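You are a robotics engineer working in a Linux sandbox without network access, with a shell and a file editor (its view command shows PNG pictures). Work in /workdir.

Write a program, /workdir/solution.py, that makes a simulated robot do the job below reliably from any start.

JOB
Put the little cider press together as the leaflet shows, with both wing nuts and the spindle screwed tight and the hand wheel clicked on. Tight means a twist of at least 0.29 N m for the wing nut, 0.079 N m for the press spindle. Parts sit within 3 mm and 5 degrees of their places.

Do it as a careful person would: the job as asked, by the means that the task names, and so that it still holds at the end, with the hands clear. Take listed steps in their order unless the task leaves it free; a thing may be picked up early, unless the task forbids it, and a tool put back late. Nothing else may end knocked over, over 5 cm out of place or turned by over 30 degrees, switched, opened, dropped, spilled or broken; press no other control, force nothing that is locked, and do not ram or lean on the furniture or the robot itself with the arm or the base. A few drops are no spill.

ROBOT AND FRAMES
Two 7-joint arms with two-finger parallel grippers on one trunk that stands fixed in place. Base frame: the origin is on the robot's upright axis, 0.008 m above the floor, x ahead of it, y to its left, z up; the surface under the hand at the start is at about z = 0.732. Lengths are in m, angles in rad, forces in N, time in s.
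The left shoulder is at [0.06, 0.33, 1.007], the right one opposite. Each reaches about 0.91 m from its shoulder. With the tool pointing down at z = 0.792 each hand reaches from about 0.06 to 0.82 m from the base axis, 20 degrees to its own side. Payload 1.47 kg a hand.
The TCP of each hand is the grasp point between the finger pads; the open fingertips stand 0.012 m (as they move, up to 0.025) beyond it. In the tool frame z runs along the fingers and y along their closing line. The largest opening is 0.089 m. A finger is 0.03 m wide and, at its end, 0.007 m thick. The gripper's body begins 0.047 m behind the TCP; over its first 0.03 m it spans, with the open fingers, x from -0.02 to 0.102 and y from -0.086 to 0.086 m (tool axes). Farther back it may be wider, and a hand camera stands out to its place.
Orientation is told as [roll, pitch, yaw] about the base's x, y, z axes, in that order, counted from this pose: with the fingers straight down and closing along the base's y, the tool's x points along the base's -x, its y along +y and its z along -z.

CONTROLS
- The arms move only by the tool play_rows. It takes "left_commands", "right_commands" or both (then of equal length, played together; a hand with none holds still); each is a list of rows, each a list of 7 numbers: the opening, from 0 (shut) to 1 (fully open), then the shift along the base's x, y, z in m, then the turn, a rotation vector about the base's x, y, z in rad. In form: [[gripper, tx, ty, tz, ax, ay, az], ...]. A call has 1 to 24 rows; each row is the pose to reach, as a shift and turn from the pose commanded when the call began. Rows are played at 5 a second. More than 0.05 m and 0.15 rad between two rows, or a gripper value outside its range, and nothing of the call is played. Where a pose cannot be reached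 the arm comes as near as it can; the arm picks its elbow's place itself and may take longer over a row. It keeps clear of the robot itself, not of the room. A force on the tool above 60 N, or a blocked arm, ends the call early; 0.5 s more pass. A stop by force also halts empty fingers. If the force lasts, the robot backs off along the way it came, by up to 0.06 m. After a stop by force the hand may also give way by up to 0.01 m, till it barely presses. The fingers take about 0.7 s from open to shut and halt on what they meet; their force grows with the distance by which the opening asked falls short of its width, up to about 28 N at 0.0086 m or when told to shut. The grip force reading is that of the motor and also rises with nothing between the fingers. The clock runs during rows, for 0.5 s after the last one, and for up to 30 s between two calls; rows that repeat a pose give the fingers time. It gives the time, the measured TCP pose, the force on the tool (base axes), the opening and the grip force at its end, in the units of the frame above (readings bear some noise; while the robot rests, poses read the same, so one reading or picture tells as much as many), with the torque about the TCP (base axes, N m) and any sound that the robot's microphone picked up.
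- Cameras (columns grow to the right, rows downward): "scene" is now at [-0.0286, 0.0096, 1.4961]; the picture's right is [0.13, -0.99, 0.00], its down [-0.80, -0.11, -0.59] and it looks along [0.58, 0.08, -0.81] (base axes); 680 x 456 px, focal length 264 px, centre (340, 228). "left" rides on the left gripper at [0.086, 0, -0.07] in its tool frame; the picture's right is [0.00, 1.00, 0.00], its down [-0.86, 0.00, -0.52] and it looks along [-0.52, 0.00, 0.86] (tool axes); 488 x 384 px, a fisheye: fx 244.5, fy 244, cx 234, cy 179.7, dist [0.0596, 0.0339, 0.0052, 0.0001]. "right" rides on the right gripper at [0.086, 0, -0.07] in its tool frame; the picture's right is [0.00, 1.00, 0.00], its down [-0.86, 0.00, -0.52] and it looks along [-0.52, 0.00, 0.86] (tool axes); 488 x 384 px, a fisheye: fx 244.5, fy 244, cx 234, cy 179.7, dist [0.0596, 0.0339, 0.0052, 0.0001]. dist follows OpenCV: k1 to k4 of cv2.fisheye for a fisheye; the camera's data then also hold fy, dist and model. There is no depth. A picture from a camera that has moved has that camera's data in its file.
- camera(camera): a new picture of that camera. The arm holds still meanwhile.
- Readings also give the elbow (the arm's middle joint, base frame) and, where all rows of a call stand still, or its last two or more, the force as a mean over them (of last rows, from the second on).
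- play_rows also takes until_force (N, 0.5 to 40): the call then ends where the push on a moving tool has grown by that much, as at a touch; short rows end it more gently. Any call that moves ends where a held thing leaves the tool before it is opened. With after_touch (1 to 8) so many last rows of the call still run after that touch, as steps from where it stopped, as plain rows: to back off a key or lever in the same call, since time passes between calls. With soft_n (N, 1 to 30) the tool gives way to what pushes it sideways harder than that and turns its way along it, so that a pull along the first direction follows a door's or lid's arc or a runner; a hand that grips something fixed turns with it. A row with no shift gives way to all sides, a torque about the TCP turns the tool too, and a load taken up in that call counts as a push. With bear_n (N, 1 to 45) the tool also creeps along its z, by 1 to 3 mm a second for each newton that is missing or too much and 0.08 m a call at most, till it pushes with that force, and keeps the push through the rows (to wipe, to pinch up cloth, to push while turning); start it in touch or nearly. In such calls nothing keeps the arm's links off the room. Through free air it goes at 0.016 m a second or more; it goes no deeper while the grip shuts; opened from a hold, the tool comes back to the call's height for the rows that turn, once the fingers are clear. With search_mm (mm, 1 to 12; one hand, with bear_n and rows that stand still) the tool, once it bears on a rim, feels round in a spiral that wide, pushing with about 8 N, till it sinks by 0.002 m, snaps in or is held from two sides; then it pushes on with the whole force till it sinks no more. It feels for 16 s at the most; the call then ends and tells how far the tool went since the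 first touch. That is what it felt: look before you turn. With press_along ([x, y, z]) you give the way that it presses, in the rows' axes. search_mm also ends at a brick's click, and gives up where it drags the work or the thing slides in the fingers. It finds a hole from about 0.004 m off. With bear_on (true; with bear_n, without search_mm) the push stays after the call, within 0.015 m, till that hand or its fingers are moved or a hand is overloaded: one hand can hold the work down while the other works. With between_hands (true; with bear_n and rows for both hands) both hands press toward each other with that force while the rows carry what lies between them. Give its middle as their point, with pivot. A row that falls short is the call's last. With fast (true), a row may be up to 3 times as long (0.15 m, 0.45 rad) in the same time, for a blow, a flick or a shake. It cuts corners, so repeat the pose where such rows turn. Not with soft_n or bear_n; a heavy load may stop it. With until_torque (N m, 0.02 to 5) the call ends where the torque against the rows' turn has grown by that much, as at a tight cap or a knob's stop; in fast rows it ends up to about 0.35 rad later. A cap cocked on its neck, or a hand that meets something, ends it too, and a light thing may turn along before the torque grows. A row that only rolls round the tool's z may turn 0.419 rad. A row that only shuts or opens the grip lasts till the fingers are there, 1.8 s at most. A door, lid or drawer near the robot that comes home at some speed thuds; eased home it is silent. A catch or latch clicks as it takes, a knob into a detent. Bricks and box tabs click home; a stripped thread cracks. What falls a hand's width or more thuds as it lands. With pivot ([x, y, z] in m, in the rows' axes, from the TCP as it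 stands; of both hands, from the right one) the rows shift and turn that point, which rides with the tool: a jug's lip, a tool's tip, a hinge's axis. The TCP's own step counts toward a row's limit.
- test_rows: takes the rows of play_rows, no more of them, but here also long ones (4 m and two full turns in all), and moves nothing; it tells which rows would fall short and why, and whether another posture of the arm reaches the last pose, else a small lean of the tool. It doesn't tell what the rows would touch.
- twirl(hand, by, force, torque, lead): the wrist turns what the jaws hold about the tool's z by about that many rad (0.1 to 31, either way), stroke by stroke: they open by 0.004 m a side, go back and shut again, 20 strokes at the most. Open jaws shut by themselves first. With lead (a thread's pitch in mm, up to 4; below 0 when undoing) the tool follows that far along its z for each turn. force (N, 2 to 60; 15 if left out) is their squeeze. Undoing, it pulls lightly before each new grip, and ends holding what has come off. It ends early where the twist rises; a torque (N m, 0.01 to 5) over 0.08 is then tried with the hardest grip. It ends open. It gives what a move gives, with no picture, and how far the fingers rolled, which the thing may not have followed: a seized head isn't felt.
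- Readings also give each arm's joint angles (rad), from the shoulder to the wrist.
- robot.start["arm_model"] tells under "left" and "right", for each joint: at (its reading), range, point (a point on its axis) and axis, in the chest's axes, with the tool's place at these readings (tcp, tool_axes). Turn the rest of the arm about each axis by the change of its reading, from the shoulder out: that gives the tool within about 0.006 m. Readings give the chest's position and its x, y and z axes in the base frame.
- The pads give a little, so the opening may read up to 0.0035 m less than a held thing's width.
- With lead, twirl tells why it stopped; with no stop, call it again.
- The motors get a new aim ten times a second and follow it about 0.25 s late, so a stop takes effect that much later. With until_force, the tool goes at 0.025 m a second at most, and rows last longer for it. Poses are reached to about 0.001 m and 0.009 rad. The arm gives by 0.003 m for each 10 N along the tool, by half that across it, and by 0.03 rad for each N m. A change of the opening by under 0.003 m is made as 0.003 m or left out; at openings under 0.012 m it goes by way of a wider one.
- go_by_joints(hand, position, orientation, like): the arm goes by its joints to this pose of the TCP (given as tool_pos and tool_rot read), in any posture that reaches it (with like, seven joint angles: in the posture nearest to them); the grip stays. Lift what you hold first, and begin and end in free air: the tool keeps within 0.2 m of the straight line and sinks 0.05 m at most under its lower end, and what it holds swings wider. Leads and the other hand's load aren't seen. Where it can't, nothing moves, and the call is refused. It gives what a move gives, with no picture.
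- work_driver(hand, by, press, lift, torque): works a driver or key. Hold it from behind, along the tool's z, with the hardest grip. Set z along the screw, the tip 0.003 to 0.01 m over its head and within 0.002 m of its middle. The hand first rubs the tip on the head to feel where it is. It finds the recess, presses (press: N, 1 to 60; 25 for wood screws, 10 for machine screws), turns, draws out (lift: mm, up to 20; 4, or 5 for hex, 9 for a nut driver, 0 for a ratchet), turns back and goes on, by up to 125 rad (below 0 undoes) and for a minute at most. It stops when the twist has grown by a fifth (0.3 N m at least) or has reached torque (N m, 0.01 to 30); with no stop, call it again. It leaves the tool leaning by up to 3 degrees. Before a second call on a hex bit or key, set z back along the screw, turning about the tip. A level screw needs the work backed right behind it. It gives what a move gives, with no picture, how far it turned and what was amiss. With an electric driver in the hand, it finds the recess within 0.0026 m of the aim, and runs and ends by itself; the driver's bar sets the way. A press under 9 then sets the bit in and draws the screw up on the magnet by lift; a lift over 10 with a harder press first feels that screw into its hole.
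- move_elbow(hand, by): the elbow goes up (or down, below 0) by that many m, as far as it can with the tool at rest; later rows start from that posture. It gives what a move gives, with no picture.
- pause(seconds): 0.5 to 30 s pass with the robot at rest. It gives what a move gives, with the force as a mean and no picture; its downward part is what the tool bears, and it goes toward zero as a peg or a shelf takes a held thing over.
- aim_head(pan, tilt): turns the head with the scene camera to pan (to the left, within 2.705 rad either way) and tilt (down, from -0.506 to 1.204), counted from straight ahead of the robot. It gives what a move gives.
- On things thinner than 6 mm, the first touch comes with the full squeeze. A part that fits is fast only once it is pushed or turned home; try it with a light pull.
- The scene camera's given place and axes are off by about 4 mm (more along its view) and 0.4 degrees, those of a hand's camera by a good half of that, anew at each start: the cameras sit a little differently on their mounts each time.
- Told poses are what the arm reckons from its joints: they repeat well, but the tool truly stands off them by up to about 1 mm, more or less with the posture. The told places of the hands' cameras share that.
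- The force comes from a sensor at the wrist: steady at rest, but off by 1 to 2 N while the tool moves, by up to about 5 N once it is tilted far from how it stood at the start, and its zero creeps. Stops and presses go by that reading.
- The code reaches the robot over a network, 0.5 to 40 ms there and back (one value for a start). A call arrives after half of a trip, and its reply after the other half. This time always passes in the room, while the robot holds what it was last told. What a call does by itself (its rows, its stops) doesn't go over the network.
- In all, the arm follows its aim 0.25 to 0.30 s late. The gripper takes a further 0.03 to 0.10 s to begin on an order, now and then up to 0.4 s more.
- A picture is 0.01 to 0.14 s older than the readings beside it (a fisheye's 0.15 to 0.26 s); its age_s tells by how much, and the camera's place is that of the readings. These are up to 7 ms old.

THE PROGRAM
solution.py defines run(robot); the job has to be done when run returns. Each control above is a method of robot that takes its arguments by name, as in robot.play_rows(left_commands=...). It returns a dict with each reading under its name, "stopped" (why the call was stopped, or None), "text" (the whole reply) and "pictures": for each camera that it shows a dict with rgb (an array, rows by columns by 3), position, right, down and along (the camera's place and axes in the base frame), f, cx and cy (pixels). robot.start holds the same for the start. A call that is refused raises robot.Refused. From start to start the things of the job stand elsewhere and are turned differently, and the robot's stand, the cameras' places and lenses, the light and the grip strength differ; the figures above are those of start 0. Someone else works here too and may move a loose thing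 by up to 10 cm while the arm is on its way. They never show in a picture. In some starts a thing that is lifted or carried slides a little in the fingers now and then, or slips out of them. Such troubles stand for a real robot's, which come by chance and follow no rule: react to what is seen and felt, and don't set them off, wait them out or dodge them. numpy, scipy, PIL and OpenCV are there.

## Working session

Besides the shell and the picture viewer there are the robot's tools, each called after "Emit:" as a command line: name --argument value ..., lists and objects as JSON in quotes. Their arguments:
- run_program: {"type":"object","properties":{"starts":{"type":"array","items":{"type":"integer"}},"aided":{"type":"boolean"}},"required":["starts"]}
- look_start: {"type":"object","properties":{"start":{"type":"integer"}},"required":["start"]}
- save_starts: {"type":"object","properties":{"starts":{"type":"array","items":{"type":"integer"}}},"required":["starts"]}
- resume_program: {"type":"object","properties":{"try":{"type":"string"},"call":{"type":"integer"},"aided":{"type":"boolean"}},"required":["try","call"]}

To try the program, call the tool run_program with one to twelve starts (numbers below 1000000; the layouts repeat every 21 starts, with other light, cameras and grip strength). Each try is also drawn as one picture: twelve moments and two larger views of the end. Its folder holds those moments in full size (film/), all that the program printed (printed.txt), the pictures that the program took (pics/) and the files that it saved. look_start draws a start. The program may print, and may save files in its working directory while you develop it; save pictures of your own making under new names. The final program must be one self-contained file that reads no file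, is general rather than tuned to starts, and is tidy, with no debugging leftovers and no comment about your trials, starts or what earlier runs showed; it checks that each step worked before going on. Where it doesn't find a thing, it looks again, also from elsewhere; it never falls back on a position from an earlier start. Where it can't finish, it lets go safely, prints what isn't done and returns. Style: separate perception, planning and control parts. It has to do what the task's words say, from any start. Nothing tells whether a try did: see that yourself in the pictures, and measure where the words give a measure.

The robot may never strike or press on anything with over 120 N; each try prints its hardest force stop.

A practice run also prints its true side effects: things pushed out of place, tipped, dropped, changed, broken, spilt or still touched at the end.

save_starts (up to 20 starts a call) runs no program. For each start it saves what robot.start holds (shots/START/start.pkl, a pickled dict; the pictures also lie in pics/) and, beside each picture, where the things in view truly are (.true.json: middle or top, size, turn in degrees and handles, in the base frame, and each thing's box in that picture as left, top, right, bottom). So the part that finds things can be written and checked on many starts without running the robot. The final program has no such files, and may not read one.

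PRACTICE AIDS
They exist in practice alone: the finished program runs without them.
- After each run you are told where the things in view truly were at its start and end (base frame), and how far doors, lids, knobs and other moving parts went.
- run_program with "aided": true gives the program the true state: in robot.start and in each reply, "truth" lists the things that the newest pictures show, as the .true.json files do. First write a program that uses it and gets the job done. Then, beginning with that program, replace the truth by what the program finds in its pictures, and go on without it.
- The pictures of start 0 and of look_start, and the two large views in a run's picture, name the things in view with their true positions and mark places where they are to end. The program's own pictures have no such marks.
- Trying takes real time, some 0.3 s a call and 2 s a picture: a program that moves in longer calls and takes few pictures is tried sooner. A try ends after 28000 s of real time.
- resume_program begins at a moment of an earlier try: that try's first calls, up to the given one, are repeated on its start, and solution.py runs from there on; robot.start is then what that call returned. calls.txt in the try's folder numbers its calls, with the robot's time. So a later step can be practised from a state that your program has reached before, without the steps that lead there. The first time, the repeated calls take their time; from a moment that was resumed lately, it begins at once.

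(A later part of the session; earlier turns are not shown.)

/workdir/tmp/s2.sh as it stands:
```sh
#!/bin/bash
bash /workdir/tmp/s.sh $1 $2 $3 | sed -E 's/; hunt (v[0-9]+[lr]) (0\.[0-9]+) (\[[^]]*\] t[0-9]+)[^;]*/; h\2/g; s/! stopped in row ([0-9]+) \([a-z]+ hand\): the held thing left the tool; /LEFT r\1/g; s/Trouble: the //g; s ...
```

```bash
cd /workdir && cat dev/dbg.py; cat tmp/s.sh; cat src/45_fit.py; ls runs/048_start152 | head -20; ls runs/048_start152 | wc -l
```

```text
import pickle as _pk, time as _time, sys as _sys
np.set_printoptions(precision=1, suppress=True, linewidth=200)
_call, _look = Arm.call, Arm.look
_count = [0]; _t0 = _time.time(); _state = {}
def _dbg_call(self, control, **a):
    try: r = _call(self, control, **a)
    finally: _count[0] += 1
    notes = [l for l in r["text"].split("\n") if (l.split(":")[0] not in r or l.startswith(("stopped", "heard"))) and "joints allow" not in l and l != "taken" and "as much as was asked" not in l and not l.startswith("truth")]
    for l in notes:
        if "push on the tool grew" not in l and "force grew" not in l and "torque grew" not in l and "it sank and bears" not in l: print(f"   #{_count[0]} {self.side[0]} !", l[:330])
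    if control != "camera": _pk.dump((_count[0], self.side, control, a, self.pose, self.joints, self.force, self.torque, self.opening, r["stopped"], [l for l in r["text"].split("\n") if l.split(":")[0] not in r]), open("calls.pk", "ab"))
    if "search_mm" in a: print("   #%d search z %.1f" % (_count[0], self.pose[2, 3] * 1000))
    if r.get("truth"): _state["truth"] = r["truth"]
    return r
def _dbg_look(self):
    v = _look(self); v.tag = f"v{_count[0]:04d}{self.side[0]}"
    _pk.dump(dict(frame=v.frame, tool=v.tool, opening=v.opening, picture=v.picture, correction=self.correction, truth=_state.get("truth")), open(v.tag + ".pkl", "wb"))
    return v
_init = View.__init__
def _dbg_init(self, picture, *a, **k):
    _init(self, picture, *a, **k); self.picture = picture
View.__init__ = _dbg_init
Arm.call, Arm.look = _dbg_call, _dbg_look
def say(a, tag=""):
    print(f"#{_count[0]}", tag, "p", a.pose[:3, 3] * 1000, "F", a.force, "T", (a.torque*100).round(), "w %.1f" % (a.opening * 1000), "gf", a._reading("grip_force"))
def show(tag, f):
    fr = getattr(f, "frame", f)
    print(tag, fr[:3, 3] * 1000, "x", (fr[:3, 0] * 1000).round(), "z", (fr[:3, 2] * 1000).round(), "" if fr is f else "sup %.2f n %d" % (f.support, f.count))
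_depth = [0]
def _trace_fit(name, guess_at):
    inner = globals()[name]
    def outer(*a, **k):
        _depth[0] += 1
        try: f = inner(*a, **k)
        finally: _depth[0] -= 1
        if not _depth[0]:
            vs = a[0] if isinstance(a[0], list) else [a[0]] if isinstance(a[0], View) else []
            g = f[0] if isinstance(f, list) and f else f
            if isinstance(g, Fit):
                d = difference(a[guess_at], g.frame) if guess_at is not None else None
                print("  ", name, a[1].name if len(a) > 1 and isinstance(a[1], Kind) else "", *[getattr(v, "tag", "?") for v in vs], "sup %.2f n %d" % (g.support, g.count), "at", g.frame[:3, 3] * 1000,
                      *(["d", d[:3] * 1000, np.degrees(d[3:])] if d is not None else ["scores", [round(x.score, 2) for x in f]] if isinstance(f, list) else []))
                _pk.dump((name, [getattr(v, "tag", "?") for v in vs], a[1].name if len(a) > 1 and isinstance(a[1], Kind) else None, a[guess_at] if guess_at is not None else None, g.frame, g.support), open("fits.pk", "ab"))
        return f
    globals()[name] = outer
for _n, _g in (("fit_pose", 2), ("fit_resting", 2), ("fit_closely", 2), ("fit_held", 2), ("fit_swung", 2), ("fit_press", 2), ("fit_seated", 2), ("fit_screw", 2), ("find_press", 2), ("search", None), ("find_pan", None)):
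    _trace_fit(_n, _g)
def _trace(cls, name, after):
    inner = getattr(cls, name)
    def outer(self, *a, **k):
        r = inner(self, *a, **k); after(self, a, k, r); return r
    setattr(cls, name, outer)
_trace(Hand, "lower", lambda h, a, k, r: print("   #%d lower %.0fN left %.1f dxy" % (_count[0], a[1], r * 1000), (h.pose[:2, 3] - a[0][:2, 3]) * 1000, "F", h.force))
_trace(Arm, "grip", lambda h, a, k, r: (a[0] == 0 or .039 < a[0] < .0425) and not _state.get("screwing") and print("   #%d shut %.1f F" % (_count[0], r * 1000), h.force, "tilt %.0f" % np.degrees(angle_between(h.pose[:3, 2], -Z))))
_screw, _twist = Hand.screw_tight, Arm.twist
def _dbg_screw(self, *a):
    _state["screwing"] = log = []
    log.append("")
    try: return _screw(self, *a)
    finally: print("   twists", *log, "tilt %.1f" % np.degrees(angle_between(self.pose[:3, 2], -Z))); _state["screwing"] = None
def _dbg_twist(self, angle, *a, **k):
    r = _twist(self, angle, *a, **k); _state.get("screwing", []).append(("S" if angle > .1 else "") + "%.0f" % (self.torque[2] * 100)); return r
Hand.screw_tight, Arm.twist = _dbg_screw, _dbg_twist
_fs = Layout.follow_staves
def _dbg_fs(self, views):
    _depth[0] += 1
    try: _fs(self, views)
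    finally: _depth[0] -= 1
    print("   leans", *["%d:%.0f" % (SLOTS.index(p.seat.frame) if False else round((np.degrees(heading(p.seat.frame[:3, 3])) - 15) / 30) % 12, np.degrees(difference(np.eye(4), inverse(p.seat.frame) @ p.frame)[4]) if False else np.degrees(p.frame[:3, 2] @ p.seat.frame[:3, 0])) for p in self.mounted if p.name == "stave"], "| true", _true_leans())
Layout.follow_staves = _dbg_fs
def _true_parts():
    T = _state.get("truth") or []; t = [t for t in T if t["name"] == "press pan"]
    if not t: return []
    t = t[0]; a = np.radians(t["yaw"]); P = flat(np.array([*t["centre"][:2], t["foot_top_z"][0]]) + 0.0115 * bearing(a + PI / 2), a)
    return [(t["name"].split()[-1], carry(inverse(P), t["centre"]) * 1000, t.get("tilt")) for t in T if t["name"] != "press pan"]
def _true_leans():
    return [(round((np.degrees(heading(c)) - 15) / 30) % 12, round(norm(c[:2]), 1), tilt) for n, c, tilt in _true_parts() if n == "stave" and norm(c[:2]) < 125 and tilt >= 2]
_trace(Hand, "enclose", lambda h, a, k, r: print("   #%d enclosed" % _count[0]))
_trace(Arm, "raise_elbow", lambda h, a, k, r: print("   #%d elbow %s %.2f" % (_count[0], h.side[0], h.joints[2])))
_trace(Arm, "ease_off", lambda h, a, k, r: norm((h.force - a[0])[:2]) > 1 and print("   #%d eased" % _count[0], h.force - a[0]))
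_hunt = Layout.hunt
def _dbg_hunt(self, views, thing, centre, radius):
    F = _hunt(self, views, thing, centre, radius); tags = [getattr(v, "tag", "?") for v in views]
    _pk.dump((tags, (centre[:2] - radius, centre[:2] + radius), thing.name, thing.colour, [self.table, self.pan, [(t.name, t.frame) for t in self.mounted], [(t.name, t.frame) for t in self.things if t is not thing and not t.lost]]), open("finds.pk", "ab"))
    _pk.dump(("hunt", tags, thing.name, None, *F[0]), open("fits.pk", "ab"))
    print("   hunt", thing.name, tags[0], *["%.2f %s t%.0f" % (s, (carry(f, thing.shape.middle) * 1000).round(), np.degrees(angle_between(f[:3, 2], Z))) for f, s in F[:1 if radius < .1 else 3]])
    return F
Layout.hunt = _dbg_hunt
_trace(Hand, "set_down", lambda h, a, k, r: print("   #%d set down at" % _count[0], a[0][:3, 3] * 1000))
_calibrate = calibrate
def calibrate(*a):
    c, s = _calibrate(*a); print("   calibrate", difference(np.eye(4), c) * 1000, "%.2f" % s); return c, s
if "Job" in globals():
    _steps = Job.steps
    def _dbg_steps(self):
        for label, step in _steps(self):
            if any(w in label for w in globals().get("SKIP", ())): continue
            def wrapped(label=label, step=step):
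                if "upright" in label: return step()
                h = self.hands["left"]; print("== #%d %s t=%.0f real=%.0f" % (_count[0], label, h.readings.get("time", 0), _time.time() - _t0), flush=True)
                _pk.dump(dict(layout=[self.layout.table, self.layout.pan, [(t.name, t.frame) for t in self.layout.mounted], [(t.name, t.frame, t.doubtful, t.lost) for t in self.layout.things]],
                              hands={s: (h.correction, h.asked) for s, h in self.hands.items()}, readings={k: v for k, v in h.readings.items() if k != "pictures"}, label=label, start={k: h.robot.start[k] for k in ("arm_model", "chest position", "chest axes")}), open("state%04d.pk" % _count[0], "wb"))
                return step()
            yield label, wrapped
    Job.steps = _dbg_steps
    _run = run
    def run(robot):
        _run(robot); _final(robot)
def _final(robot):
    if _state.get("truth"):
        _state["truth"] = robot.camera(camera="scene")["truth"]
        print("FINAL", _true_leans(), sum(n == "stave" and abs(norm(c[:2]) - 66) < 3 for n, c, _ in _true_parts()), *[f"{n} {c} {t}" for n, c, t in _true_parts() if n != "stave"])
    print("." * 2250)
#!/bin/bash
# compact story of a run: s.sh RUN [from-call] [to-call]
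awk -v a=${2:-0} -v b=${3:-99999} '/^==/{n=substr($2,2)+0} n>=a && n<=b' /workdir/runs/$1/printed.txt | grep "^==\|Trouble\|DROP\|hunt\|set down\|twists\|shut\|FAILED\|fit_closely\| ! " | sed -E 's/ t=[0-9]+ real=.*//; s/ +/ /g; s/\. / /g; s/\.\]/]/g; s/\[ /[/g; s/ d \[.*//; s/ F \[.*\]//; s/fit_closely [a-z]+ (v[0-9]+[lr])( v[0-9]+[lr])*/close \1/; s/ n [0-9]+ at//; s/the commanded pose.*//; s/(S-?[0-9] )+/S.. /g; s/(hunt) [a-z]+/\1/' | awk '/^==/{printf "\n%s", $0; next} {printf ";%s", $0} END{print ""}'
class Sighting:
    """The edges of one shape as they were found in one picture."""

    def __init__(self, view, shape, frame, camera, reach, own_hand=False):
        eye = carry(inverse(frame), camera[:3, 3])
        points = shape.seen_from(eye)
        looking = view.with_camera(camera)
        shown = ~shape.hides(points, eye) & looking.shows(carry(frame, points), behind_hand=own_hand)
        self.view, self.points = view, points[shown]
        self.pixels, self.across, self.weights = looking.edges_near(
            carry(frame, self.points), shape.tangents[shown] @ frame[:3, :3].T, reach)

    def misses(self, frame, camera):
        return np.sum((self.pixels - self.view.project(carry(frame, self.points), camera)) * self.across, 1)


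def adjust(views, shapes, arrange, spread, reaches, own_hand=()):
    """Finds the unknowns that lay the shapes' edges onto those in the pictures.

    arrange(unknowns) gives a (shape pose, camera pose) for each view. The unknowns start at zero and
    are expected to stay within their spread. Returns them with the share of the edges that were
    confirmed and the number of edge points in sight.
    """
    spread = np.asarray(spread, float)
    free = np.nonzero(spread > 0)[0]
    unknowns = np.zeros(len(spread))
    support, count = 0.0, 0
    for reach in reaches:
        sightings = [Sighting(view, shape, *places, reach, i in own_hand)
                     for i, (view, shape, places) in enumerate(zip(views, shapes, arrange(unknowns)))]

        def misses(values):
            return np.concatenate([seen.misses(*places) for seen, places in zip(sightings, arrange(values))])

        errors, weights = misses(unknowns), np.concatenate([seen.weights for seen in sightings])
        count = len(errors)
        if count < 8:
            return unknowns, 0.0, count
        slopes = np.stack([(errors - misses(unknowns + 1e-5 * np.eye(len(spread))[i])) / 1e-5 for i in free], 1)
        step, stiffness = np.zeros(len(free)), 1 / spread[free] ** 2
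        for tolerance in np.array([3, 2, 1.4, 1, 1]) * max(0.45, reach / 5):
            trust = 0.5 * weights / (1 + ((errors - slopes @ step) / tolerance) ** 2)
            step = np.linalg.solve(slopes.T @ (slopes * trust[:, None]) + np.diag(stiffness),
                                   slopes.T @ (trust * errors) - stiffness * unknowns[free])
        unknowns[free] += step
        support = float(np.mean(weights * np.exp(-((errors - slopes @ step) / 0.9) ** 2)))
    return unknowns, support, count


class Fit:
    """A pose found in pictures, with the share of the model's edges that the pictures confirm."""

    def __init__(self, frame, support, count):
        self.frame, self.support, self.count = frame, support, count
        self.score = support


def fit_pose(views, shape, guess, spread, reaches=(6, 4, 3, 2, 1.5), about=None):
    """Refines a pose; spread says how far it may shift along and turn about a frame's axes, by default its own."""
    about = guess if about is None else about
    local = inverse(about) @ guess

    def arrange(twist):
        frame = about @ nudged(SAME, twist) @ local
        return [(frame, view.frame) for view in views]

    if not views:
        return Fit(guess, 0.0, 0)
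    twist, support, count = adjust(views, [shape] * len(views), arrange, spread, reaches)
    return Fit(rigid(arrange(twist)[0][0]), support, count)


def calibrate(views, pan=None):
    """Finds how a hand camera really sits, from pictures of the open fingers and, if given, of the pan."""
    def arrange(values):
        cameras = [view.frame @ nudged(SAME, values[:6]) for view in views]
        places = [(view.tool, camera) for view, camera in zip(views, cameras)]
        if pan is not None:
            frame = nudged(pan, np.array([*values[6:9], 0, 0, values[9]]))
            places += [(moved(frame, slack), camera) for slack, camera in zip(values[10:].reshape(-1, 3), cameras)]
        return places

    spread, shapes = [3 * MM] * 3 + [0.004] * 3, [finger_outline(view.opening) for view in views]
    if pan is not None:
        spread += [6 * MM] * 3 + [0.03] + [0.35 * MM] * 3 * len(views)
        shapes += [PAN] * len(views)
    values, support, _ = adjust(views * 2, shapes, arrange, spread, (12, 9, 6, 4, 3, 2, 1.5), range(len(views)))
    return nudged(SAME, values[:6]), support


calls.pk
calls.txt
film
film.png
finds.pk
fits.pk
pics
printed.txt
solution.py
state0000.pk
state0019.pk
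state0061.pk
state0098.pk
state0117.pk
state0137.pk
state0158.pk
state0179.pk
state0200.pk
state0228.pk
state0250.pk
257
```

```bash
cd /workdir && for s in 152 153 154; do echo "=== $s"; grep -n "leans\|^== .*\(hoop\|ram\|beam\)\|FINAL\|enclosed" runs/048_start$s/printed.txt | tail -22 | cut -c1-260; done
```

```text
=== 152
135:   leans 0:0 11:-0 5:-0 6:-0 1:-0 10:-0 4:-0 7:0 2:-0 | true []
146:   leans 0:-0 11:-0 5:-0 6:-0 1:-0 10:0 4:-0 7:-0 2:-0 9:-1 | true []
156:   leans 0:0 11:-0 5:-0 6:-0 1:-0 10:0 4:-0 7:-0 2:0 9:0 3:-0 | true []
167:   leans 0:0 11:-0 5:-1 6:-0 1:-1 10:-0 4:0 7:0 2:-0 9:0 3:-0 8:0 | true []
168:== #355 mounting the hoop t=715 real=797
178:== #376 mounting the hoop t=759 real=830
191:   leans 0:-5 11:0 5:-0 6:-1 1:-5 10:0 4:0 7:0 2:0 9:0 3:1 8:0 | true [(6, 62.4, 5), (7, 62.8, 4)]
193:   #418 enclosed
195:   #427 enclosed
197:   leans 0:-0 11:-0 5:-0 6:-0 1:-2 10:-0 4:0 7:0 2:1 9:-0 3:0 8:-0 | true []
198:== #435 mounting the ram t=885 real=944
215:   leans 0:-0 11:-1 5:-0 6:0 1:-2 10:-0 4:1 7:-0 2:0 9:-1 3:0 8:0 | true []
216:== #475 mounting the beam t=963 real=1008
225:== #496 mounting the beam t=998 real=1033
241:== #544 trying the beam t=1086 real=1125
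253:   leans 0:-0 11:-1 5:0 6:0 1:-4 10:-0 4:0 7:0 2:1 9:-2 3:0 8:-0 | true []
255:== #578 trying the beam t=1149 real=1174
266:== #611 trying the beam t=1216 real=1235
325:== #772 trying the beam t=1468 real=1574
372:   leans 0:-0 11:-1 5:-5 6:0 1:-4 10:-0 4:0 7:0 2:1 9:-1 3:0 8:-0 | true [(9, 63.0, 5)]
374:== #934 trying the beam t=1772 real=1816
503:FINAL [(9, 62.1, 5)] 11 plate [-0.3  0.7 40. ] 0 hoop [ -1.4  -0.2 122. ] 0 ram [-1.6 -1.2 95. ] 0
=== 153
155:   leans 0:-0 11:-0 5:0 6:0 1:-0 10:-0 4:0 7:0 2:0 | true []
165:   leans 0:-0 11:-0 5:0 6:-0 1:0 10:0 4:0 7:-0 2:0 9:0 | true []
175:   leans 0:-0 11:-0 5:-0 6:0 1:-0 10:0 4:0 7:-0 2:0 9:0 3:-0 | true []
186:   leans 0:-0 11:-0 5:0 6:-0 1:-0 10:-0 4:0 7:-0 2:0 9:-0 3:-0 8:0 | true []
187:== #419 mounting the hoop t=862 real=901
204:   leans 0:1 11:0 5:-2 6:0 1:-2 10:0 4:0 7:0 2:-0 9:0 3:-0 8:0 | true []
205:== #474 mounting the ram t=941 real=1001
218:   leans 0:0 11:-0 5:-2 6:0 1:0 10:0 4:-0 7:-1 2:0 9:-0 3:-0 8:-0 | true []
220:   #513 enclosed
223:   leans 0:0 11:0 5:0 6:3 1:-2 10:-0 4:0 7:0 2:-0 9:0 3:-1 8:0 | true []
225:   #534 enclosed
229:   leans 0:0 11:0 5:0 6:0 1:-2 10:-0 4:-0 7:0 2:0 9:-0 3:-0 8:0 | true []
231:   #554 enclosed
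233:   leans 0:-1 11:0 5:0 6:0 1:-0 10:-0 4:-0 7:0 2:0 9:0 3:-0 8:-0 | true []
234:== #562 mounting the beam t=1138 real=1153
242:== #581 mounting the beam t=1179 real=1183
294:== #719 mounting the beam t=1385 real=1454
300:== #732 mounting the beam t=1407 real=1469
321:== #796 trying the beam t=1517 real=1587
333:   leans 0:-1 11:0 5:0 6:-0 1:0 10:-1 4:-4 7:-3 2:0 9:-0 3:-4 8:-1 | true [(9, 62.2, 5), (0, 62.3, 5), (11, 62.1, 5), (8, 62.3, 5), (10, 62.3, 5)]
335:== #832 trying the beam t=1581 real=1650
570:FINAL [(9, 63.4, 5), (11, 61.8, 5), (8, 63.4, 5), (10, 62.2, 5)] 9 hoop [ -5.5   5.1 122. ] 0 ram [-0.9 -1.5 95. ] 0 crossbar [ -1.    0.5 189. ] 0 nut [-104.4   -0.6  210. ] 0
=== 154
84:   leans 0:-0 11:0 5:0 6:-0 | true []
95:   leans 0:0 11:0 5:-0 6:-0 1:0 | true []
106:   leans 0:0 11:0 5:-0 6:0 1:-1 10:-0 | true []
117:   leans 0:-0 11:-0 5:0 6:-0 1:-0 10:0 4:-0 | true []
129:   leans 0:-0 11:-0 5:0 6:0 1:0 10:0 4:-0 7:0 | true []
140:   leans 0:-0 11:-0 5:-0 6:0 1:0 10:-0 4:-0 7:0 2:0 | true []
151:   leans 0:-0 11:-1 5:-1 6:0 1:-0 10:0 4:-2 7:-0 2:-0 9:-0 | true []
161:   leans 0:0 11:-0 5:-0 6:-0 1:0 10:-0 4:-0 7:-0 2:0 9:-0 3:0 | true []
174:   leans 0:0 11:-0 5:-0 6:-0 1:-0 10:-0 4:-0 7:-0 2:-0 9:-0 3:-0 8:-0 | true []
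175:== #398 mounting the hoop t=789 real=856
183:== #415 mounting the hoop t=827 real=882
195:   leans 0:-1 11:-1 5:0 6:-0 1:1 10:-0 4:0 7:0 2:0 9:-0 3:0 8:0 | true []
196:== #451 mounting the ram t=899 real=950
210:   leans 0:0 11:0 5:0 6:0 1:2 10:-1 4:0 7:0 2:0 9:-0 3:0 8:-0 | true []
213:   #497 enclosed
215:   leans 0:-1 11:0 5:0 6:-0 1:0 10:-0 4:0 7:0 2:0 9:0 3:0 8:-1 | true []
216:== #505 mounting the beam t=1014 real=1040
224:== #523 mounting the beam t=1050 real=1064
282:== #680 mounting the beam t=1319 real=1417
331:== #812 mounting the beam t=1511 real=1683
378:== #937 trying the beam t=1685 real=1923
491:FINAL [(2, 61.6, 5), (11, 63.2, 4), (1, 62.6, 5), (10, 63.3, 4)] 9 hoop [ -6.   -0.5 122. ] 0 ram [ 1.  -0.5 95. ] 0 crossbar [  0.   -0.5 189. ] 0 nut [-104.    -1.5  209. ] 0
```

```bash
cd /workdir && sed -n 266,325p runs/048_start152/printed.txt | cut -c1-190 | grep -v "lower 5N" ; echo; sed -n 224,380p runs/048_start154/printed.txt | cut -c1-190 | grep "fit_press\|^==\|fit_held\|Trouble\|search"
```

```text
== #611 trying the beam t=1216 real=1235
   #619 elbow l 0.28
   fit_closely beam v0613l v0621l sup 0.70 n 421 at [560.3  42.2 916.1] d [-1.1  2.5 -0.3] [0.  0.  0.2]
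   fit_resting beam v0623l sup 0.67 n 155 at [560.1  42.2 915.9] d [-0.2 -0.  -0.1] [-0.  -0.   0.1]
   #627 shut 30.0 F [2.2 0.  1. ] tilt 0
   fit_held  v0630l sup 0.61 n 114 at [ 1.2 -0.1 27.3] d [ 0.7 -0.3  1.3] [-0.  -0.6 -0.2]
   #632 elbow r 0.01
   #636 shut 30.0 F [-2.9 -0.6  0.9] tilt 90
   #641 r ! heard: thud
   fit_held  v0645r sup 0.82 n 120 at [-39.4   0.2  24.1] d [-2.5  0.  -1.5] [ 0.  -0.8 -0.1]
   #646 lower 4N left 1.3 dxy [0.2 0. ] F [-1.2 -0.4  0.4]
   #648 set down at [ 480.  -360.   733.9]
   fit_closely beam v0651r v0653r sup 0.79 n 440 at [ 479.9 -359.6  734.9] d [-0.2  0.4  1.4] [ 0. -0. -0.]
   fit_resting beam v0657r sup 0.87 n 165 at [ 479.8 -359.8  735.2] d [-0.1 -0.2  0.2] [-0.  -0.  -0.1]
   #660 shut 30.0 F [-0.6 -0.7  0.8] tilt 0
   fit_held  v0663r sup 0.78 n 97 at [-0.8 -0.3 25.7] d [-0.3 -0.3 -0.3] [-0. -0.  0.]
   fit_press  v0663r sup 0.43 n 701 at [559.4  40.3 733.4] d [-1.5 -0.9 -0.5] [0.  0.  1.2]
   fit_held  v0689r sup 0.76 n 99 at [-0.8 -0.2 26.4] d [-0.4 -0.3  0.3] [-0.   0.6  0.1]
   fit_press  v0689r sup 0.47 n 673 at [560.4  41.  734.3] d [0.9 0.7 0.3] [0.  0.  0.4]
   fit_held  v0711r sup 0.74 n 100 at [-0.7 -0.2 26.2] d [-0.2 -0.2  0.2] [-0.   0.5  0.1]
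   fit_press  v0711r sup 0.46 n 697 at [559.9  41.2 734.1] d [-0.5  0.2  0.1] [0.  0.  1.1]
   #733 search z 965.9
   fit_held  v0735r sup 0.78 n 107 at [-0.6 -0.3 25.7] d [-0.2 -0.4 -0.4] [-0.  3.  0.]
   fit_press  v0735r sup 0.47 n 663 at [559.7  41.2 733.7] d [-0.2 -0.  -0.2] [ 0.   0.  -0.2]
   #762 search z 965.6
Trouble: the beam does not go in.
   fit_held  v0769r sup 0.83 n 116 at [-1.   0.  25.1] d [-0.6 -0.  -0.9] [-0.   5.  -0.1]
   #770 lower 4N left 1.6 dxy [0.2 0.2] F [-0.8 -0.9 -1.5]
   #772 set down at [ 480.  -360.   733.9]
== #772 trying the beam t=1468 real=1574

== #523 mounting the beam t=1050 real=1064
   fit_held  v0550r sup 0.70 n 57 at [-12.4  -9.   21.1] d [-0.3 -0.1 -1.1] [ 0.   0.2 -0.2]
   fit_held  v0571r sup 0.68 n 99 at [-1.   0.1 26.2] d [-0.2  0.   0.4] [ 0.   1.1 -0.1]
   fit_press  v0571r sup 0.40 n 729 at [459.3  90.8 742.1] d [2.  5.  0.5] [ 0.   0.  -1.3]
   fit_held  v0596r sup 0.70 n 101 at [-1.1  0.2 26.1] d [-0.3  0.1  0.2] [ 0.   1.8 -0.1]
   fit_press  v0596r sup 0.40 n 727 at [458.9  91.3 742.1] d [-0.4  0.5  0.5] [ 0.   0.  -0.7]
   fit_held  v0617r sup 0.72 n 101 at [-1.1  0.1 26.2] d [-0.3 -0.   0.4] [-0.   2.2 -0.2]
   fit_press  v0617r sup 0.43 n 691 at [458.9  93.  742.3] d [0.  1.7 0.7] [ 0.   0.  -1.7]
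   #642 search z 979.9
   fit_held  v0644r sup 0.66 n 99 at [-0.9  0.1 25.2] d [-0.1 -0.  -0.7] [-0.   2.8 -0.1]
   fit_press  v0644r sup 0.48 n 695 at [459.   94.  742.9] d [0.1 1.1 1.2] [ 0.   0.  -0.4]
   #668 search z 979.3
Trouble: the beam does not go in.
   fit_held  v0677r sup 0.83 n 98 at [-1.  -0.2 23.8] d [-0.2 -0.3 -2. ] [-0.   2.5 -0.1]
== #680 mounting the beam t=1319 real=1417
   fit_held  v0697r sup 0.74 n 94 at [ 0.3 -0.1 26. ] d [ 0.3 -0.2  0.2] [-0.   0.3 -0.2]
   fit_press  v0697r sup 0.41 n 735 at [458.7  93.4 741.9] d [-0.3 -0.6  0.3] [0.  0.  1.5]
   fit_held  v0721r sup 0.75 n 94 at [ 0.1 -0.1 25.9] d [ 0.1 -0.1  0.2] [-0.   0.5 -0.2]
   fit_press  v0721r sup 0.40 n 730 at [458.6  93.6 742.4] d [-0.1  0.2  0.8] [0.  0.  1.5]
   fit_held  v0748r sup 0.72 n 94 at [ 0.1 -0.1 25.7] d [ 0.1 -0.1 -0.1] [-0.   0.9 -0.2]
   fit_press  v0748r sup 0.42 n 730 at [458.7  93.6 742.4] d [0.1 0.1 0.8] [ 0.   0.  -0.4]
   #776 search z 980.2
   fit_held  v0778r sup 0.74 n 95 at [ 0.1  0.2 25.2] d [ 0.1  0.1 -0.6] [ 0.   1.2 -0.2]
   fit_press  v0778r sup 0.40 n 746 at [458.9  93.5 742.7] d [ 0.1 -0.1  1. ] [0.  0.  0.6]
   #801 search z 971.1
Trouble: the beam does not go in.
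   fit_held  v0809r sup 0.84 n 95 at [ 0.1 -0.3 24.2] d [ 0.1 -0.4 -1.6] [-0.   1.8 -0.1]
== #812 mounting the beam t=1511 real=1683
   fit_held  v0829r sup 0.72 n 94 at [ 0.3 -0.1 25.9] d [ 0.1 -0.2  0.5] [-0.   0.4 -0.2]
   fit_press  v0829r sup 0.42 n 745 at [458.5  93.1 742. ] d [-0.3 -0.5  0.3] [ 0.   0.  -0.3]
   fit_held  v0853r sup 0.72 n 95 at [-0.1  0.  25.7] d [-0.3 -0.1  0.4] [-0.   0.7 -0.1]
   fit_press  v0853r sup 0.40 n 748 at [458.5  93.5 742.5] d [-0.   0.4  0.8] [0.  0.  0.2]
   fit_held  v0879r sup 0.70 n 95 at [ 0.4  0.  25.6] d [ 0.1 -0.   0.2] [-0.   1.  -0.2]
   fit_press  v0879r sup 0.41 n 738 at [458.7  93.8 742.5] d [0.2 0.3 0.9] [0.  0.  0.3]
   #902 search z 973.2
   fit_held  v0904r sup 0.77 n 97 at [ 0.1 -0.  24.5] d [-0.2 -0.1 -0.9] [-0.   2.6 -0.1]
   fit_press  v0904r sup 0.42 n 715 at [458.9  86.6 741.4] d [ 0.2 -7.2 -0.3] [0.  0.  1.5]
   #928 search z 947.8
   fit_press  v0935r v0937r sup 0.43 n 2175 at [458.5  86.1 741.9] d [-0.4 -0.4  0.2] [ 0.  0. -1.]
== #937 trying the beam t=1685 real=1923
```

```bash
cd /workdir && sed -n 1,223p src/50_search.py | grep -n "def \|class " ; grep -n "def fit_press" -A75 src/*.py | cut -d- -f3- | head -120
```

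```text
1:class Overview:
6:    def __init__(self, views, low, high, cell):
12:    def _enlarged(self, coarse):
15:    def maps(self, height):
40:    def _edge_scores(self, kind, floor, yaw):
51:    def _tint_scores(self, kind, floor, yaw):
64:    def spots(self, kind, floor):
81:def outline_from_above(kind):
92:def best_views(views, point, count=3):
97:def fit_resting(views, kind, guess, slack=5 * MM, reaches=(5, 4, 3, 2, 1.5), shape=None):
106:def best_of(fits):
110:def fit_closely(views, kind, guess, floor, surroundings):
127:def search(overview, kind, floor, vacant=lambda point: True, count=1):
139:def find_pan(overview):
147:def find_leaflet(overview, pan):
164:def fit_held(view, shape, hold, slack=2 * MM):
176:def fit_swung(view, shape, hold):
189:def fit_press(views, shape, guess):
194:def fit_seated(views, shape, guess, surroundings, faults=()):
202:def fit_screw(views, shape, home):
208:def is_seated(fit, home, seat):
214:def find_press(overview, shape, last):
src/50_search.py:189:def fit_press(views, shape, guess):
    spread = [2 * MM, 2 * MM, 0.7 * MM, 0, 0, 0.02]
    return best_of(fit_pose(views, shape, guess, spread, (*first, 4, 3, 2, 1.5)) for first in ((), (12, 9, 6)))


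def fit_seated(views, shape, guess, surroundings, faults=()):
    """Finds how a part stands on the pan: about as guessed, unless one of the faulty poses fits clearly better."""
    spread = [MM, MM, 2 * MM, 0.015, 0.015, 0.03]
    fits = [fit_pose(views, shape.amid(frame, surroundings), frame, spread, (5, 4, 3, 2, 1.5))
            for frame in (guess, *faults)]
    return max(fits, key=lambda fit: fit.support + 0.04 * (fit is fits[0]))


def fit_screw(views, shape, home):
    """Finds how a nut or the spindle stands over its home on the beam, however far it is screwed down."""
    return best_of(fit_seated(views, shape, raised(home, height) @ around, Shape())
                   for height in (0, 4 * MM, 8 * MM) for around in turns(16 if shape is NUT else 1, PI))


def is_seated(fit, home, seat):
    miss = fit.frame[:3, 3] - home[:3, 3]
    return (fit.support > 0.3 and norm(miss[:2]) < seat.aside and abs(miss[2]) < seat.high
            and angle_between(fit.frame[:3, 2], Z) < seat.tilt)


def find_press(overview, shape, last):
    """Finds the pan again with what is mounted on it, taking it to have turned by less than a right angle."""
    guesses = [last]
    for _, spot in overview.spots(KINDS["pan"], last[2, 3])[:2]:
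        swing = [wrap(heading((spot @ twin)[:3, 0]) - heading(last[:3, 0]), PI) for twin in KINDS["pan"].twins]
        guesses += [pose(spot[:3, 3], (last @ turn(Z, angle))[:3, :3]) for angle in swing]
    spread = [5 * MM, 5 * MM, 0.5 * MM, 0, 0, 0.05]
    return best_of(fit_pose(best_views(overview.views, guess[:3, 3]), shape, guess, spread) for guess in guesses)
```

```bash
cd /workdir && bash tmp/s2.sh 048_start155 | tail -7 | cut -c1-700; echo; bash tmp/s2.sh 048_start156 | tail -7 | cut -c1-900; echo; grep -n " ! " runs/048_start160/printed.txt | cut -c1-300; cat tmp/v.py
```

```text
== #77 plate; v0082l 0.76 [435.8 396.4 745.6]; #93 shut 16.1/14
== #113 stave; #118 shut 9.9/11
== #132 stave; #137 shut 9.9/6; #139  thud; DROP 0.05 at [661.3 222.4 954.2];stave has slipped.
== #139 stave; h0.46; h0.46; v0149l 0.61 [702.1 210.9 779.6]; h0.38;stave cannot be taken.
== #184 stave; h0.46; h0.47; v0195l 0.61 [702.2 211.6 779.5]; h0.50; v0202l 0.62 [703.1 211.6 777.5];stave cannot be taken.
== #234 stave; h0.43; h0.46; v0249l 0.49 [701.9 211.3 781 ]; h0.47; h0.36; h0.35; h0.49; v0287l 0.62 [732.6 307.2 778.3];stave cannot be taken.
== #314 stave; h0.43; h0.46; v0328l 0.59 [702 211.5 779.8]; h0.49; h0.44; v0347l 0.56 [702.6 211.7 778.8]; h0.45; h0.33;stave cannot be taken.;FAILED mounting the stave

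== #500 beam; v0502r 0.74 [484.8 -264 732.1]; #513 shut 30.1/0
== #528 trying the beam
== #528 nut; v0532r 0.60 [788.6 -126.4 741.4]; #543 shut 45.9/26; #546  thud; DROP 0.07 at [767.6 -123.9 971 ];nut has slipped.
== #547 nut; h0.51; h0.63; v0564r 0.64 [847.5 -200.3 745.3]; #582 shut 45.9/26; #583 r LEFT r3;nut has slipped.
== #584 nut; h0.66; h0.74; v0602r 0.62 [836.2 -203.7 739.6]; #620 shut 36.3/26;nut has slipped.
== #629 nut; #633  thud; h0.67; h0.70; v0643r 0.62 [550 -187.1 739.5]; #658 shut 12.7/17; #666 down [450 -330 736.1]; v0670r 0.48 [449.5 -330.3 731.8]; #681 shut 45.6/9; #683  thud; #683 r LEFT r14;nut has slipped.
== #684 nut; h0.26; h0.51; v0696r 0.58 [583.4 -133.1 740.3]; #711 shut 0.0/52;fingers did not get hold of the nut.;FAILED mounting the nut

262:   #735 r ! stopped in row 4 (right hand): the arm was blocked (hand on something outside); the commanded pose is now the measured one
311:   #886 r ! stopped in row 2 (right hand): the force on the tool passed its limit at 68 N (the readings are from after the stop); the commanded pose is now the measured one
348:   #1026 r ! heard: snap
import sys; sys.path.insert(0,'/workdir/dev')
from lib import *
SH={k:v.shape for k,v in KINDS.items()}
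def fits(run):
    f=open(f'/workdir/runs/{run}/fits.pk','rb'); out=[]
    while True:
        try: out.append(pickle.load(f))
        except EOFError: return out
if __name__=='__main__':
    ims=[]
    for a in sys.argv[1:]:
        run,tag,*rest=a.split(':'); v=lv(f'/workdir/runs/{run}/{tag}.pkl'); fs=[f for f in fits(run) if tag in f[1]]
        if rest and rest[0]=='full' or not fs: ims.append(cv2.resize((255*(v.d['rgb'][...,::-1]/255.)**.65).astype(np.uint8),None,fx=1,fy=1)); continue
        f=fs[0]; name=f[2] or rest[0]; fr=v.tool@f[4] if f[0]=='fit_held' else f[4]
        ims.append(draw(v,SH[name],fr,420,int(rest[1]) if len(rest)>1 else 25))
    tile(ims,3,'/workdir/tmp/a.png')
```

```bash
cd /workdir && sed -n 250,265p runs/048_start160/printed.txt | cut -c1-220; echo ...; sed -n 298,314p runs/048_start160/printed.txt | cut -c1-220; cat tmp/t36.py; python3 tmp/t36.py 048_start160 731 738;  python3 tmp/t36.py 048_start160 882 889
```

```text
   fit_press  v0644r v0648r sup 0.62 n 2560 at [492.1  36.2 745.8] d [ 1.   0.7 -0.3] [ 0.   0.  -0.1]
   fit_seated  v0644r v0648r sup 0.48 n 298 at [457.9 134.1 951.1] d [-0.7 -0.5 -0.7] [ 0.1 -0.1 -1.2]
== #648 screwing the nut tight t=1292 real=1392
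   fit_press  v0650r sup 0.60 n 1060 at [491.9  36.6 746. ] d [-0.3  0.4  0.3] [ 0.   0.  -0.1]
   fit_press  v0650r sup 0.60 n 1060 at [491.9  36.6 746.1] d [-0.3  0.4  0.1] [ 0.   0.  -0.1]
   fit_screw  v0650r sup 0.50 n 148 at [458.  134.5 951.2] d [-0.5 -0.7  6.1] [ -0.3  -0.1 148.1]
   #652 lower 4N left 0.3 dxy [0.5 0.3] F [ 0.6 -0.1  0.2]
   twists  S2 S3 S3 S3 S3 S1 S2 S1 S0 S-1 S2 S3 S0 -1 14 22 30 27 30 31 39 43 43 44 45 55 54 65 tilt 0.2
   fit_press  v0727r v0729r sup 0.63 n 2266 at [491.4  36.7 746.2] d [-0.4  0.   0. ] [0.  0.  0.1]
   fit_press  v0727r v0729r sup 0.63 n 2266 at [491.5  36.7 746.2] d [-0.4  0.   0.1] [0.  0.  0.1]
   fit_screw  v0727r v0729r sup 0.59 n 286 at [457.8 134.7 943.4] d [-0.2 -0.5 -1.8] [ -0.1  -0.2 121.7]
== #729 mounting the spindle t=1478 real=1694
   #735 r ! stopped in row 4 (right hand): the arm was blocked (hand on something outside); the commanded pose is now the measured one
Trouble: the right hand met something on its way.
   #739 elbow r -0.01
   #745 elbow r 0.01
...
   #848 lower 5N left 21.1 dxy [-0.9  0.6] F [0.4 1.  1.2]
   #851 lower 5N left 21.3 dxy [0.6 0.9] F [ 0.8 -0.8  1. ]
   #855 lower 5N left 22.7 dxy [ 0.7 -0.5] F [ 1.  -0.7  0.7]
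   fit_held  v0857r sup 0.54 n 101 at [-7.5 -0.1 18.8] d [-1.5  0.   1.1] [-0.  -1.9 -0.1]
   fit_press  v0857r sup 0.63 n 131 at [492.3  36.5 746.2] d [-1.2  2.4  0.1] [0.  0.  0.1]
   #861 lower 5N left 24.7 dxy [ 0.4 -1.3] F [ 1.4 -3.1  0.1]
   #865 lower 5N left 26.6 dxy [ 0.2 -0.9] F [ 1.2 -3.1 -0.2]
   #867 lower 5N left 26.7 dxy [ 0.3 -0.3] F [ 0.7 -3.3 -0.5]
   #871 lower 5N left 29.2 dxy [ 0.6 -0.9] F [ 1.1 -2.9 -0.5]
   #874 lower 5N left 21.5 dxy [ 0.6 -1.1] F [ 0.  -1.4  2.5]
   #878 lower 5N left 23.1 dxy [ 0.8 -1.6] F [-0.6 -3.7  0.3]
   #882 lower 5N left 25.8 dxy [-0.3 -0. ] F [ 1.1 -3.1 -0.6]
   #883 search z 974.3
   #886 r ! stopped in row 2 (right hand): the force on the tool passed its limit at 68 N (the readings are from after the stop); the commanded pose is now the measured one
   #889 eased [-0.2  1.4 -2. ]
   fit_press  v0894r v0896r sup 0.60 n 2458 at [491.9  37.4 746.2] d [-0.3  0.9  0.2] [0.  0.  0.1]
   fit_seated  v0894r v0896r sup 0.60 n 232 at [492.5  37.6 953.9] d [ 0.6  0.2 -0.4] [ 0.4 -0.1 -0. ]
import sys; sys.path.insert(0,'/workdir/tmp'); sys.path.insert(0,'/workdir/dev')
from t16 import *
run,a,b=sys.argv[1:4]
p0=None
for r in recs(f'/workdir/runs/{run}/calls.pk'):
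    if int(a)<=r[0]<=int(b):
        if p0 is None: p0=r[4][:3,3].copy()
        rows=[v for k,v in r[3].items() if k.endswith('commands')]
        rows=rows[0] if rows else [[0]*7]
        print(r[0],'n%d'%len(rows),'cmd',(np.array(rows[-1][1:4])*1000).round(1),np.array(rows[-1][4:]).round(2).tolist(),[k for k in r[3] if not k.endswith('commands')],'->',((r[4][:3,3]-p0)*1000).round(1),'tilt %.1f'%np.degrees(angle_between(r[4][:3,2],-Z)),'F',r[6],'Tz %.0f'%(r[7][2]*100),'w %.1f'%(r[8]*1000),'j',r[5][[2,4,5,6]].round(2).tolist(),'stop' if r[9] else '')
731 n2 cmd [  0.1   0.3 -36.9] [0.0, -0.0, 0.0] ['until_force'] -> [0. 0. 0.] tilt 23.1 F [ 0.3 -0.5 -0.1] Tz 5 w 88.9 j [-0.01, 0.2, 0.72, -0.45] 
732 n2 cmd [0. 0. 0.] [0.0, 0.0, 0.0] [] -> [ 0.  -0.2  0.2] tilt 23.1 F [ 0.3 -0.5 -0.2] Tz 4 w 88.9 j [-0.01, 0.2, 0.72, -0.45] 
734 n15 cmd [-27.9  63.6  41.1] [0.0, -0.42, -1.03] [] -> [-28.3  63.5  40.4] tilt 45.8 F [ 0.2 -0.3 -0.3] Tz 5 w 88.9 j [-0.82, -0.07, 0.59, 1.16] 
735 n4 cmd [  0.4  -0.1 -67.1] [0.0, -0.0, -0.0] ['until_force'] -> [-17.8  73.1  14.4] tilt 47.8 F [ 0.2 -0.4 -0.1] Tz 6 w 88.9 j [-0.82, -0.06, 0.5, 1.23] stop
736 n4 cmd [ 0.  0. 40.] [0.0, 0.0, 0.0] [] -> [-18.2  68.8  53.1] tilt 47.8 F [ 0.1 -0.7 -0.6] Tz 9 w 88.9 j [-0.83, -0.07, 0.56, 1.19] 
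737 n2 cmd [0. 0. 0.] [0.0, 0.0, 0.0] [] -> [-18.2  68.7  52.8] tilt 47.8 F [ 0.3 -0.6 -0.6] Tz 7 w 88.9 j [-0.83, -0.07, 0.56, 1.19] 
738 n1 cmd [0 0 0] [0, 0, 0] ['hand', 'position', 'orientation', 'like'] -> [-18.4  68.7  53.1] tilt 47.8 F [ 0.2 -0.5 -0.6] Tz 7 w 88.9 j [-0.28, -0.76, 0.68, 1.54] 
882 n15 cmd [ -0.   -0.5 -21. ] [0.01, 0.0, 0.0] ['until_force'] -> [0. 0. 0.] tilt 74.8 F [ 1.1 -3.1 -0.6] Tz 1 w 28.3 j [0.04, 1.31, 1.44, -2.26] stop
883 n8 cmd [0. 0. 0.] [0.0, 0.0, 0.0] ['bear_n', 'search_mm', 'press_along'] -> [ -1.8   3.1 -17.7] tilt 66.7 F [-0.2 -3.1  1. ] Tz -27 w 28.3 j [0.03, 1.24, 1.31, -2.23] stop
884 n3 cmd [ 0.9 -2.4  1.5] [0.14, 0.07, 0.01] [] -> [-0.2 -0.1 -8.1] tilt 72.9 F [-4.7 -4.8 15. ] Tz -57 w 28.3 j [0.04, 1.3, 1.4, -2.26] 
885 n2 cmd [-0.7  0.8 -8.1] [0.04, 0.02, 0.01] [] -> [ 0.2 -0.1 -8.4] tilt 73.2 F [-6.9 -8.2 27.1] Tz -70 w 28.3 j [0.04, 1.31, 1.4, -2.26] 
886 n2 cmd [-1.1  0.8 -7.8] [0.03, 0.02, 0.01] [] -> [  3.   -4.5 -16.5] tilt 74.5 F [-1.4 -1.6  1.4] Tz -4 w 28.3 j [0.04, 1.3, 1.44, -2.28] stop
887 n3 cmd [-0.8  0.5  0. ] [0.0, 0.0, 0.0] [] -> [  2.9  -4.5 -16.5] tilt 74.5 F [ 0.2 -2.6  0. ] Tz 19 w 28.3 j [0.04, 1.3, 1.44, -2.28] 
888 n3 cmd [-0.6  0.3  0. ] [0.0, 0.0, 0.0] [] -> [  2.9  -4.5 -16.5] tilt 74.5 F [ 0.1 -2.8 -0.2] Tz 7 w 28.3 j [0.04, 1.3, 1.44, -2.28] 
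889 n3 cmd [-0.6  0.2  0. ] [0.0, 0.0, 0.0] [] -> [  2.6  -4.6 -16.5] tilt 74.5 F [ 2.3 -2.3 -0.4] Tz 15 w 28.3 j [0.04, 1.3, 1.44, -2.28] 
```

```bash
cd /workdir && awk '/^== #528 mounting/,0' runs/048_start156/printed.txt | cut -c1-200 | head -70; python3 tmp/v.py 048_start156:v0564r 048_start156:v0602r 048_start156:v0696r 048_start155:v0149l::60 048_start155:v0195l:full 048_start152:v0663r:full
```

```text
== #528 mounting the nut t=1084 real=1093
   fit_closely nut v0532r v0536r sup 0.60 n 275 at [ 788.6 -126.4  741.4] d [-0.3 -0.8  2.1] [ 0.5  2.5 -1.8]
   fit_resting nut v0540r sup 0.80 n 137 at [ 788.7 -126.2  740.6] d [ 0.1  0.2 -0.8] [ 0.7 -0.6 -0.5]
   #542 lower 5N left -0.1 dxy [-0.  -0.6] F [-0.1  0.6 -0.1]
   #543 shut 45.9 F [-0.4  0.5  0.1] tilt 26
   #546 r ! heard: thud
   DROP 0.07 at [ 767.6 -123.9  971. ]
Trouble: the nut has slipped out of the fingers.
== #547 mounting the nut t=1119 real=1115
   #554 elbow r -0.18
   hunt nut v0550r 0.51 [ 852. -201.  744.] t33 0.27 [ 837. -198.  754.] t53 0.21 [ 681. -261.  762.] t115
   #560 elbow r 0.00
   hunt nut v0564r 0.63 [ 856. -196.  740.] t119
   fit_closely nut v0564r v0568r v0572r sup 0.64 n 422 at [ 847.5 -200.3  745.3] d [0.8 0.1 0.1] [-4.9  2.  -0.2]
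   #575 elbow r -0.03
   fit_resting nut v0579r sup 0.69 n 138 at [ 847.2 -200.2  745.1] d [-0.4  0.2 -0.2] [ 0.2 -0.8 -0.1]
   #581 lower 5N left 0.5 dxy [ 0.4 -0.2] F [-0.2  0.2 -0.1]
   #582 shut 45.9 F [-0.3  0.3 -0.1] tilt 26
   #583 r ! stopped in row 3 (right hand): the held thing left the tool; the commanded pose is now the measured one
Trouble: the nut has slipped out of the fingers.
== #584 mounting the nut t=1194 real=1167
   #586 elbow r 0.01
   #593 elbow r -0.02
   hunt nut v0589r 0.66 [ 848. -201.  738.] t92 0.31 [ 838. -204.  747.] t82 0.27 [ 850. -170.  743.] t105
   #598 elbow r -0.00
   hunt nut v0602r 0.74 [ 848. -200.  739.] t82
   fit_closely nut v0602r v0606r v0610r sup 0.62 n 427 at [ 836.2 -203.7  739.6] d [-0.6 -0.7  2.2] [3.2 8.5 1.2]
   #613 elbow r 0.00
   fit_resting nut v0617r sup 0.62 n 146 at [ 835.8 -203.8  739.4] d [-0.4 -0.1 -0.2] [-0.1  0.3 -0.2]
   #619 lower 5N left 0.1 dxy [ 0.4 -0.2] F [-0.6 -0.1 -0.1]
   #620 shut 36.3 F [-0.5 -0.1  1.4] tilt 26
   #623 elbow r -0.10
   fit_held  v0627r sup 0.41 n 122 at [-10.4  11.3  19.7] d [-0.2 -0.1  1.1] [ 0.1  1.2 -0.2]
Trouble: the nut has slipped out of the fingers.
== #629 mounting the nut t=1284 real=1239
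   #631 elbow r -0.09
   #633 r ! heard: thud
   hunt nut v0634r 0.67 [ 543. -177.  739.] t79 0.61 [ 542. -181.  744.] t90 0.45 [ 540. -189.  746.] t102
   hunt nut v0643r 0.70 [ 544. -177.  740.] t86
   fit_closely nut v0643r v0647r v0651r sup 0.62 n 427 at [ 550.  -187.1  739.5] d [-0.2 -0.8  0.8] [-99.6 145.7   7.9]
   fit_resting nut v0655r sup 0.65 n 92 at [ 550.6 -187.6  739.5] d [ 0.7 -0.5  0.1] [ 0.1 -0.5  1.1]
   #657 lower 5N left -0.1 dxy [0.4 0.6] F [-0.5  0.2  0.2]
   #658 shut 12.7 F [-0.3  0.1  0.3] tilt 17
   fit_held  v0663r sup 0.86 n 43 at [-31.   -6.4  17.5] d [-0.3 -0.1 -0. ] [ 0.1 -0.3  0.1]
   #664 lower 4N left -1.2 dxy [0.2 0.3] F [-0.2 -0.2  0.5]
   #666 set down at [ 450.  -330.   736.1]
   fit_closely nut v0670r v0674r sup 0.48 n 304 at [ 449.5 -330.3  731.8] d [-1.5  0.6  0.3] [-1.4  0.4  4.5]
   fit_resting nut v0678r sup 0.69 n 140 at [ 449.6 -330.3  731.4] d [ 0.1 -0.  -0.4] [ 0.5 -0.4 -0. ]
   #680 lower 5N left -0.1 dxy [-0.1 -0.1] F [-0.2  0.   0.2]
   #681 shut 45.6 F [-0.3  0.   0.5] tilt 9
   #683 r ! heard: thud
   #683 r ! stopped in row 14 (right hand): the held thing left the tool; the commanded pose is now the measured one
Trouble: the nut has slipped out of the fingers.
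== #684 mounting the nut t=1398 real=1325
   hunt nut v0687r 0.26 [ 575. -129.  748.] t120 0.06 [ 688. -269.  784.] t139 0.00 [ 398. -155.  743.] t0
   hunt nut v0696r 0.51 [ 577. -123.  741.] t87
   fit_closely nut v0696r v0700r v0704r sup 0.58 n 431 at [ 583.4 -133.1  740.3] d [ 0.4 -0.5  0.4] [-92.2 153.5   4.6]
   fit_resting nut v0708r sup 0.63 n 141 at [ 583.2 -132.8  739.9] d [-0.1  0.3 -0.4] [ 0.9  0.7 -0.1]
   #710 lower 5N left 0.0 dxy [ 0.4 -0.4] F [-0.3 -0.2  0.9]
   #711 shut 0.0 F [-0.4  0.   0.6] tilt 52
Trouble: the fingers did not get hold of the nut.
FAILED mounting the nut
FINAL [] 12 plate [-1.2  0.6 40. ] 0 hoop [ -0.2  -0.5 122. ] 0 ram [-1.2 -0.4 95. ] 0
........................................................................................................................................................................................................
```

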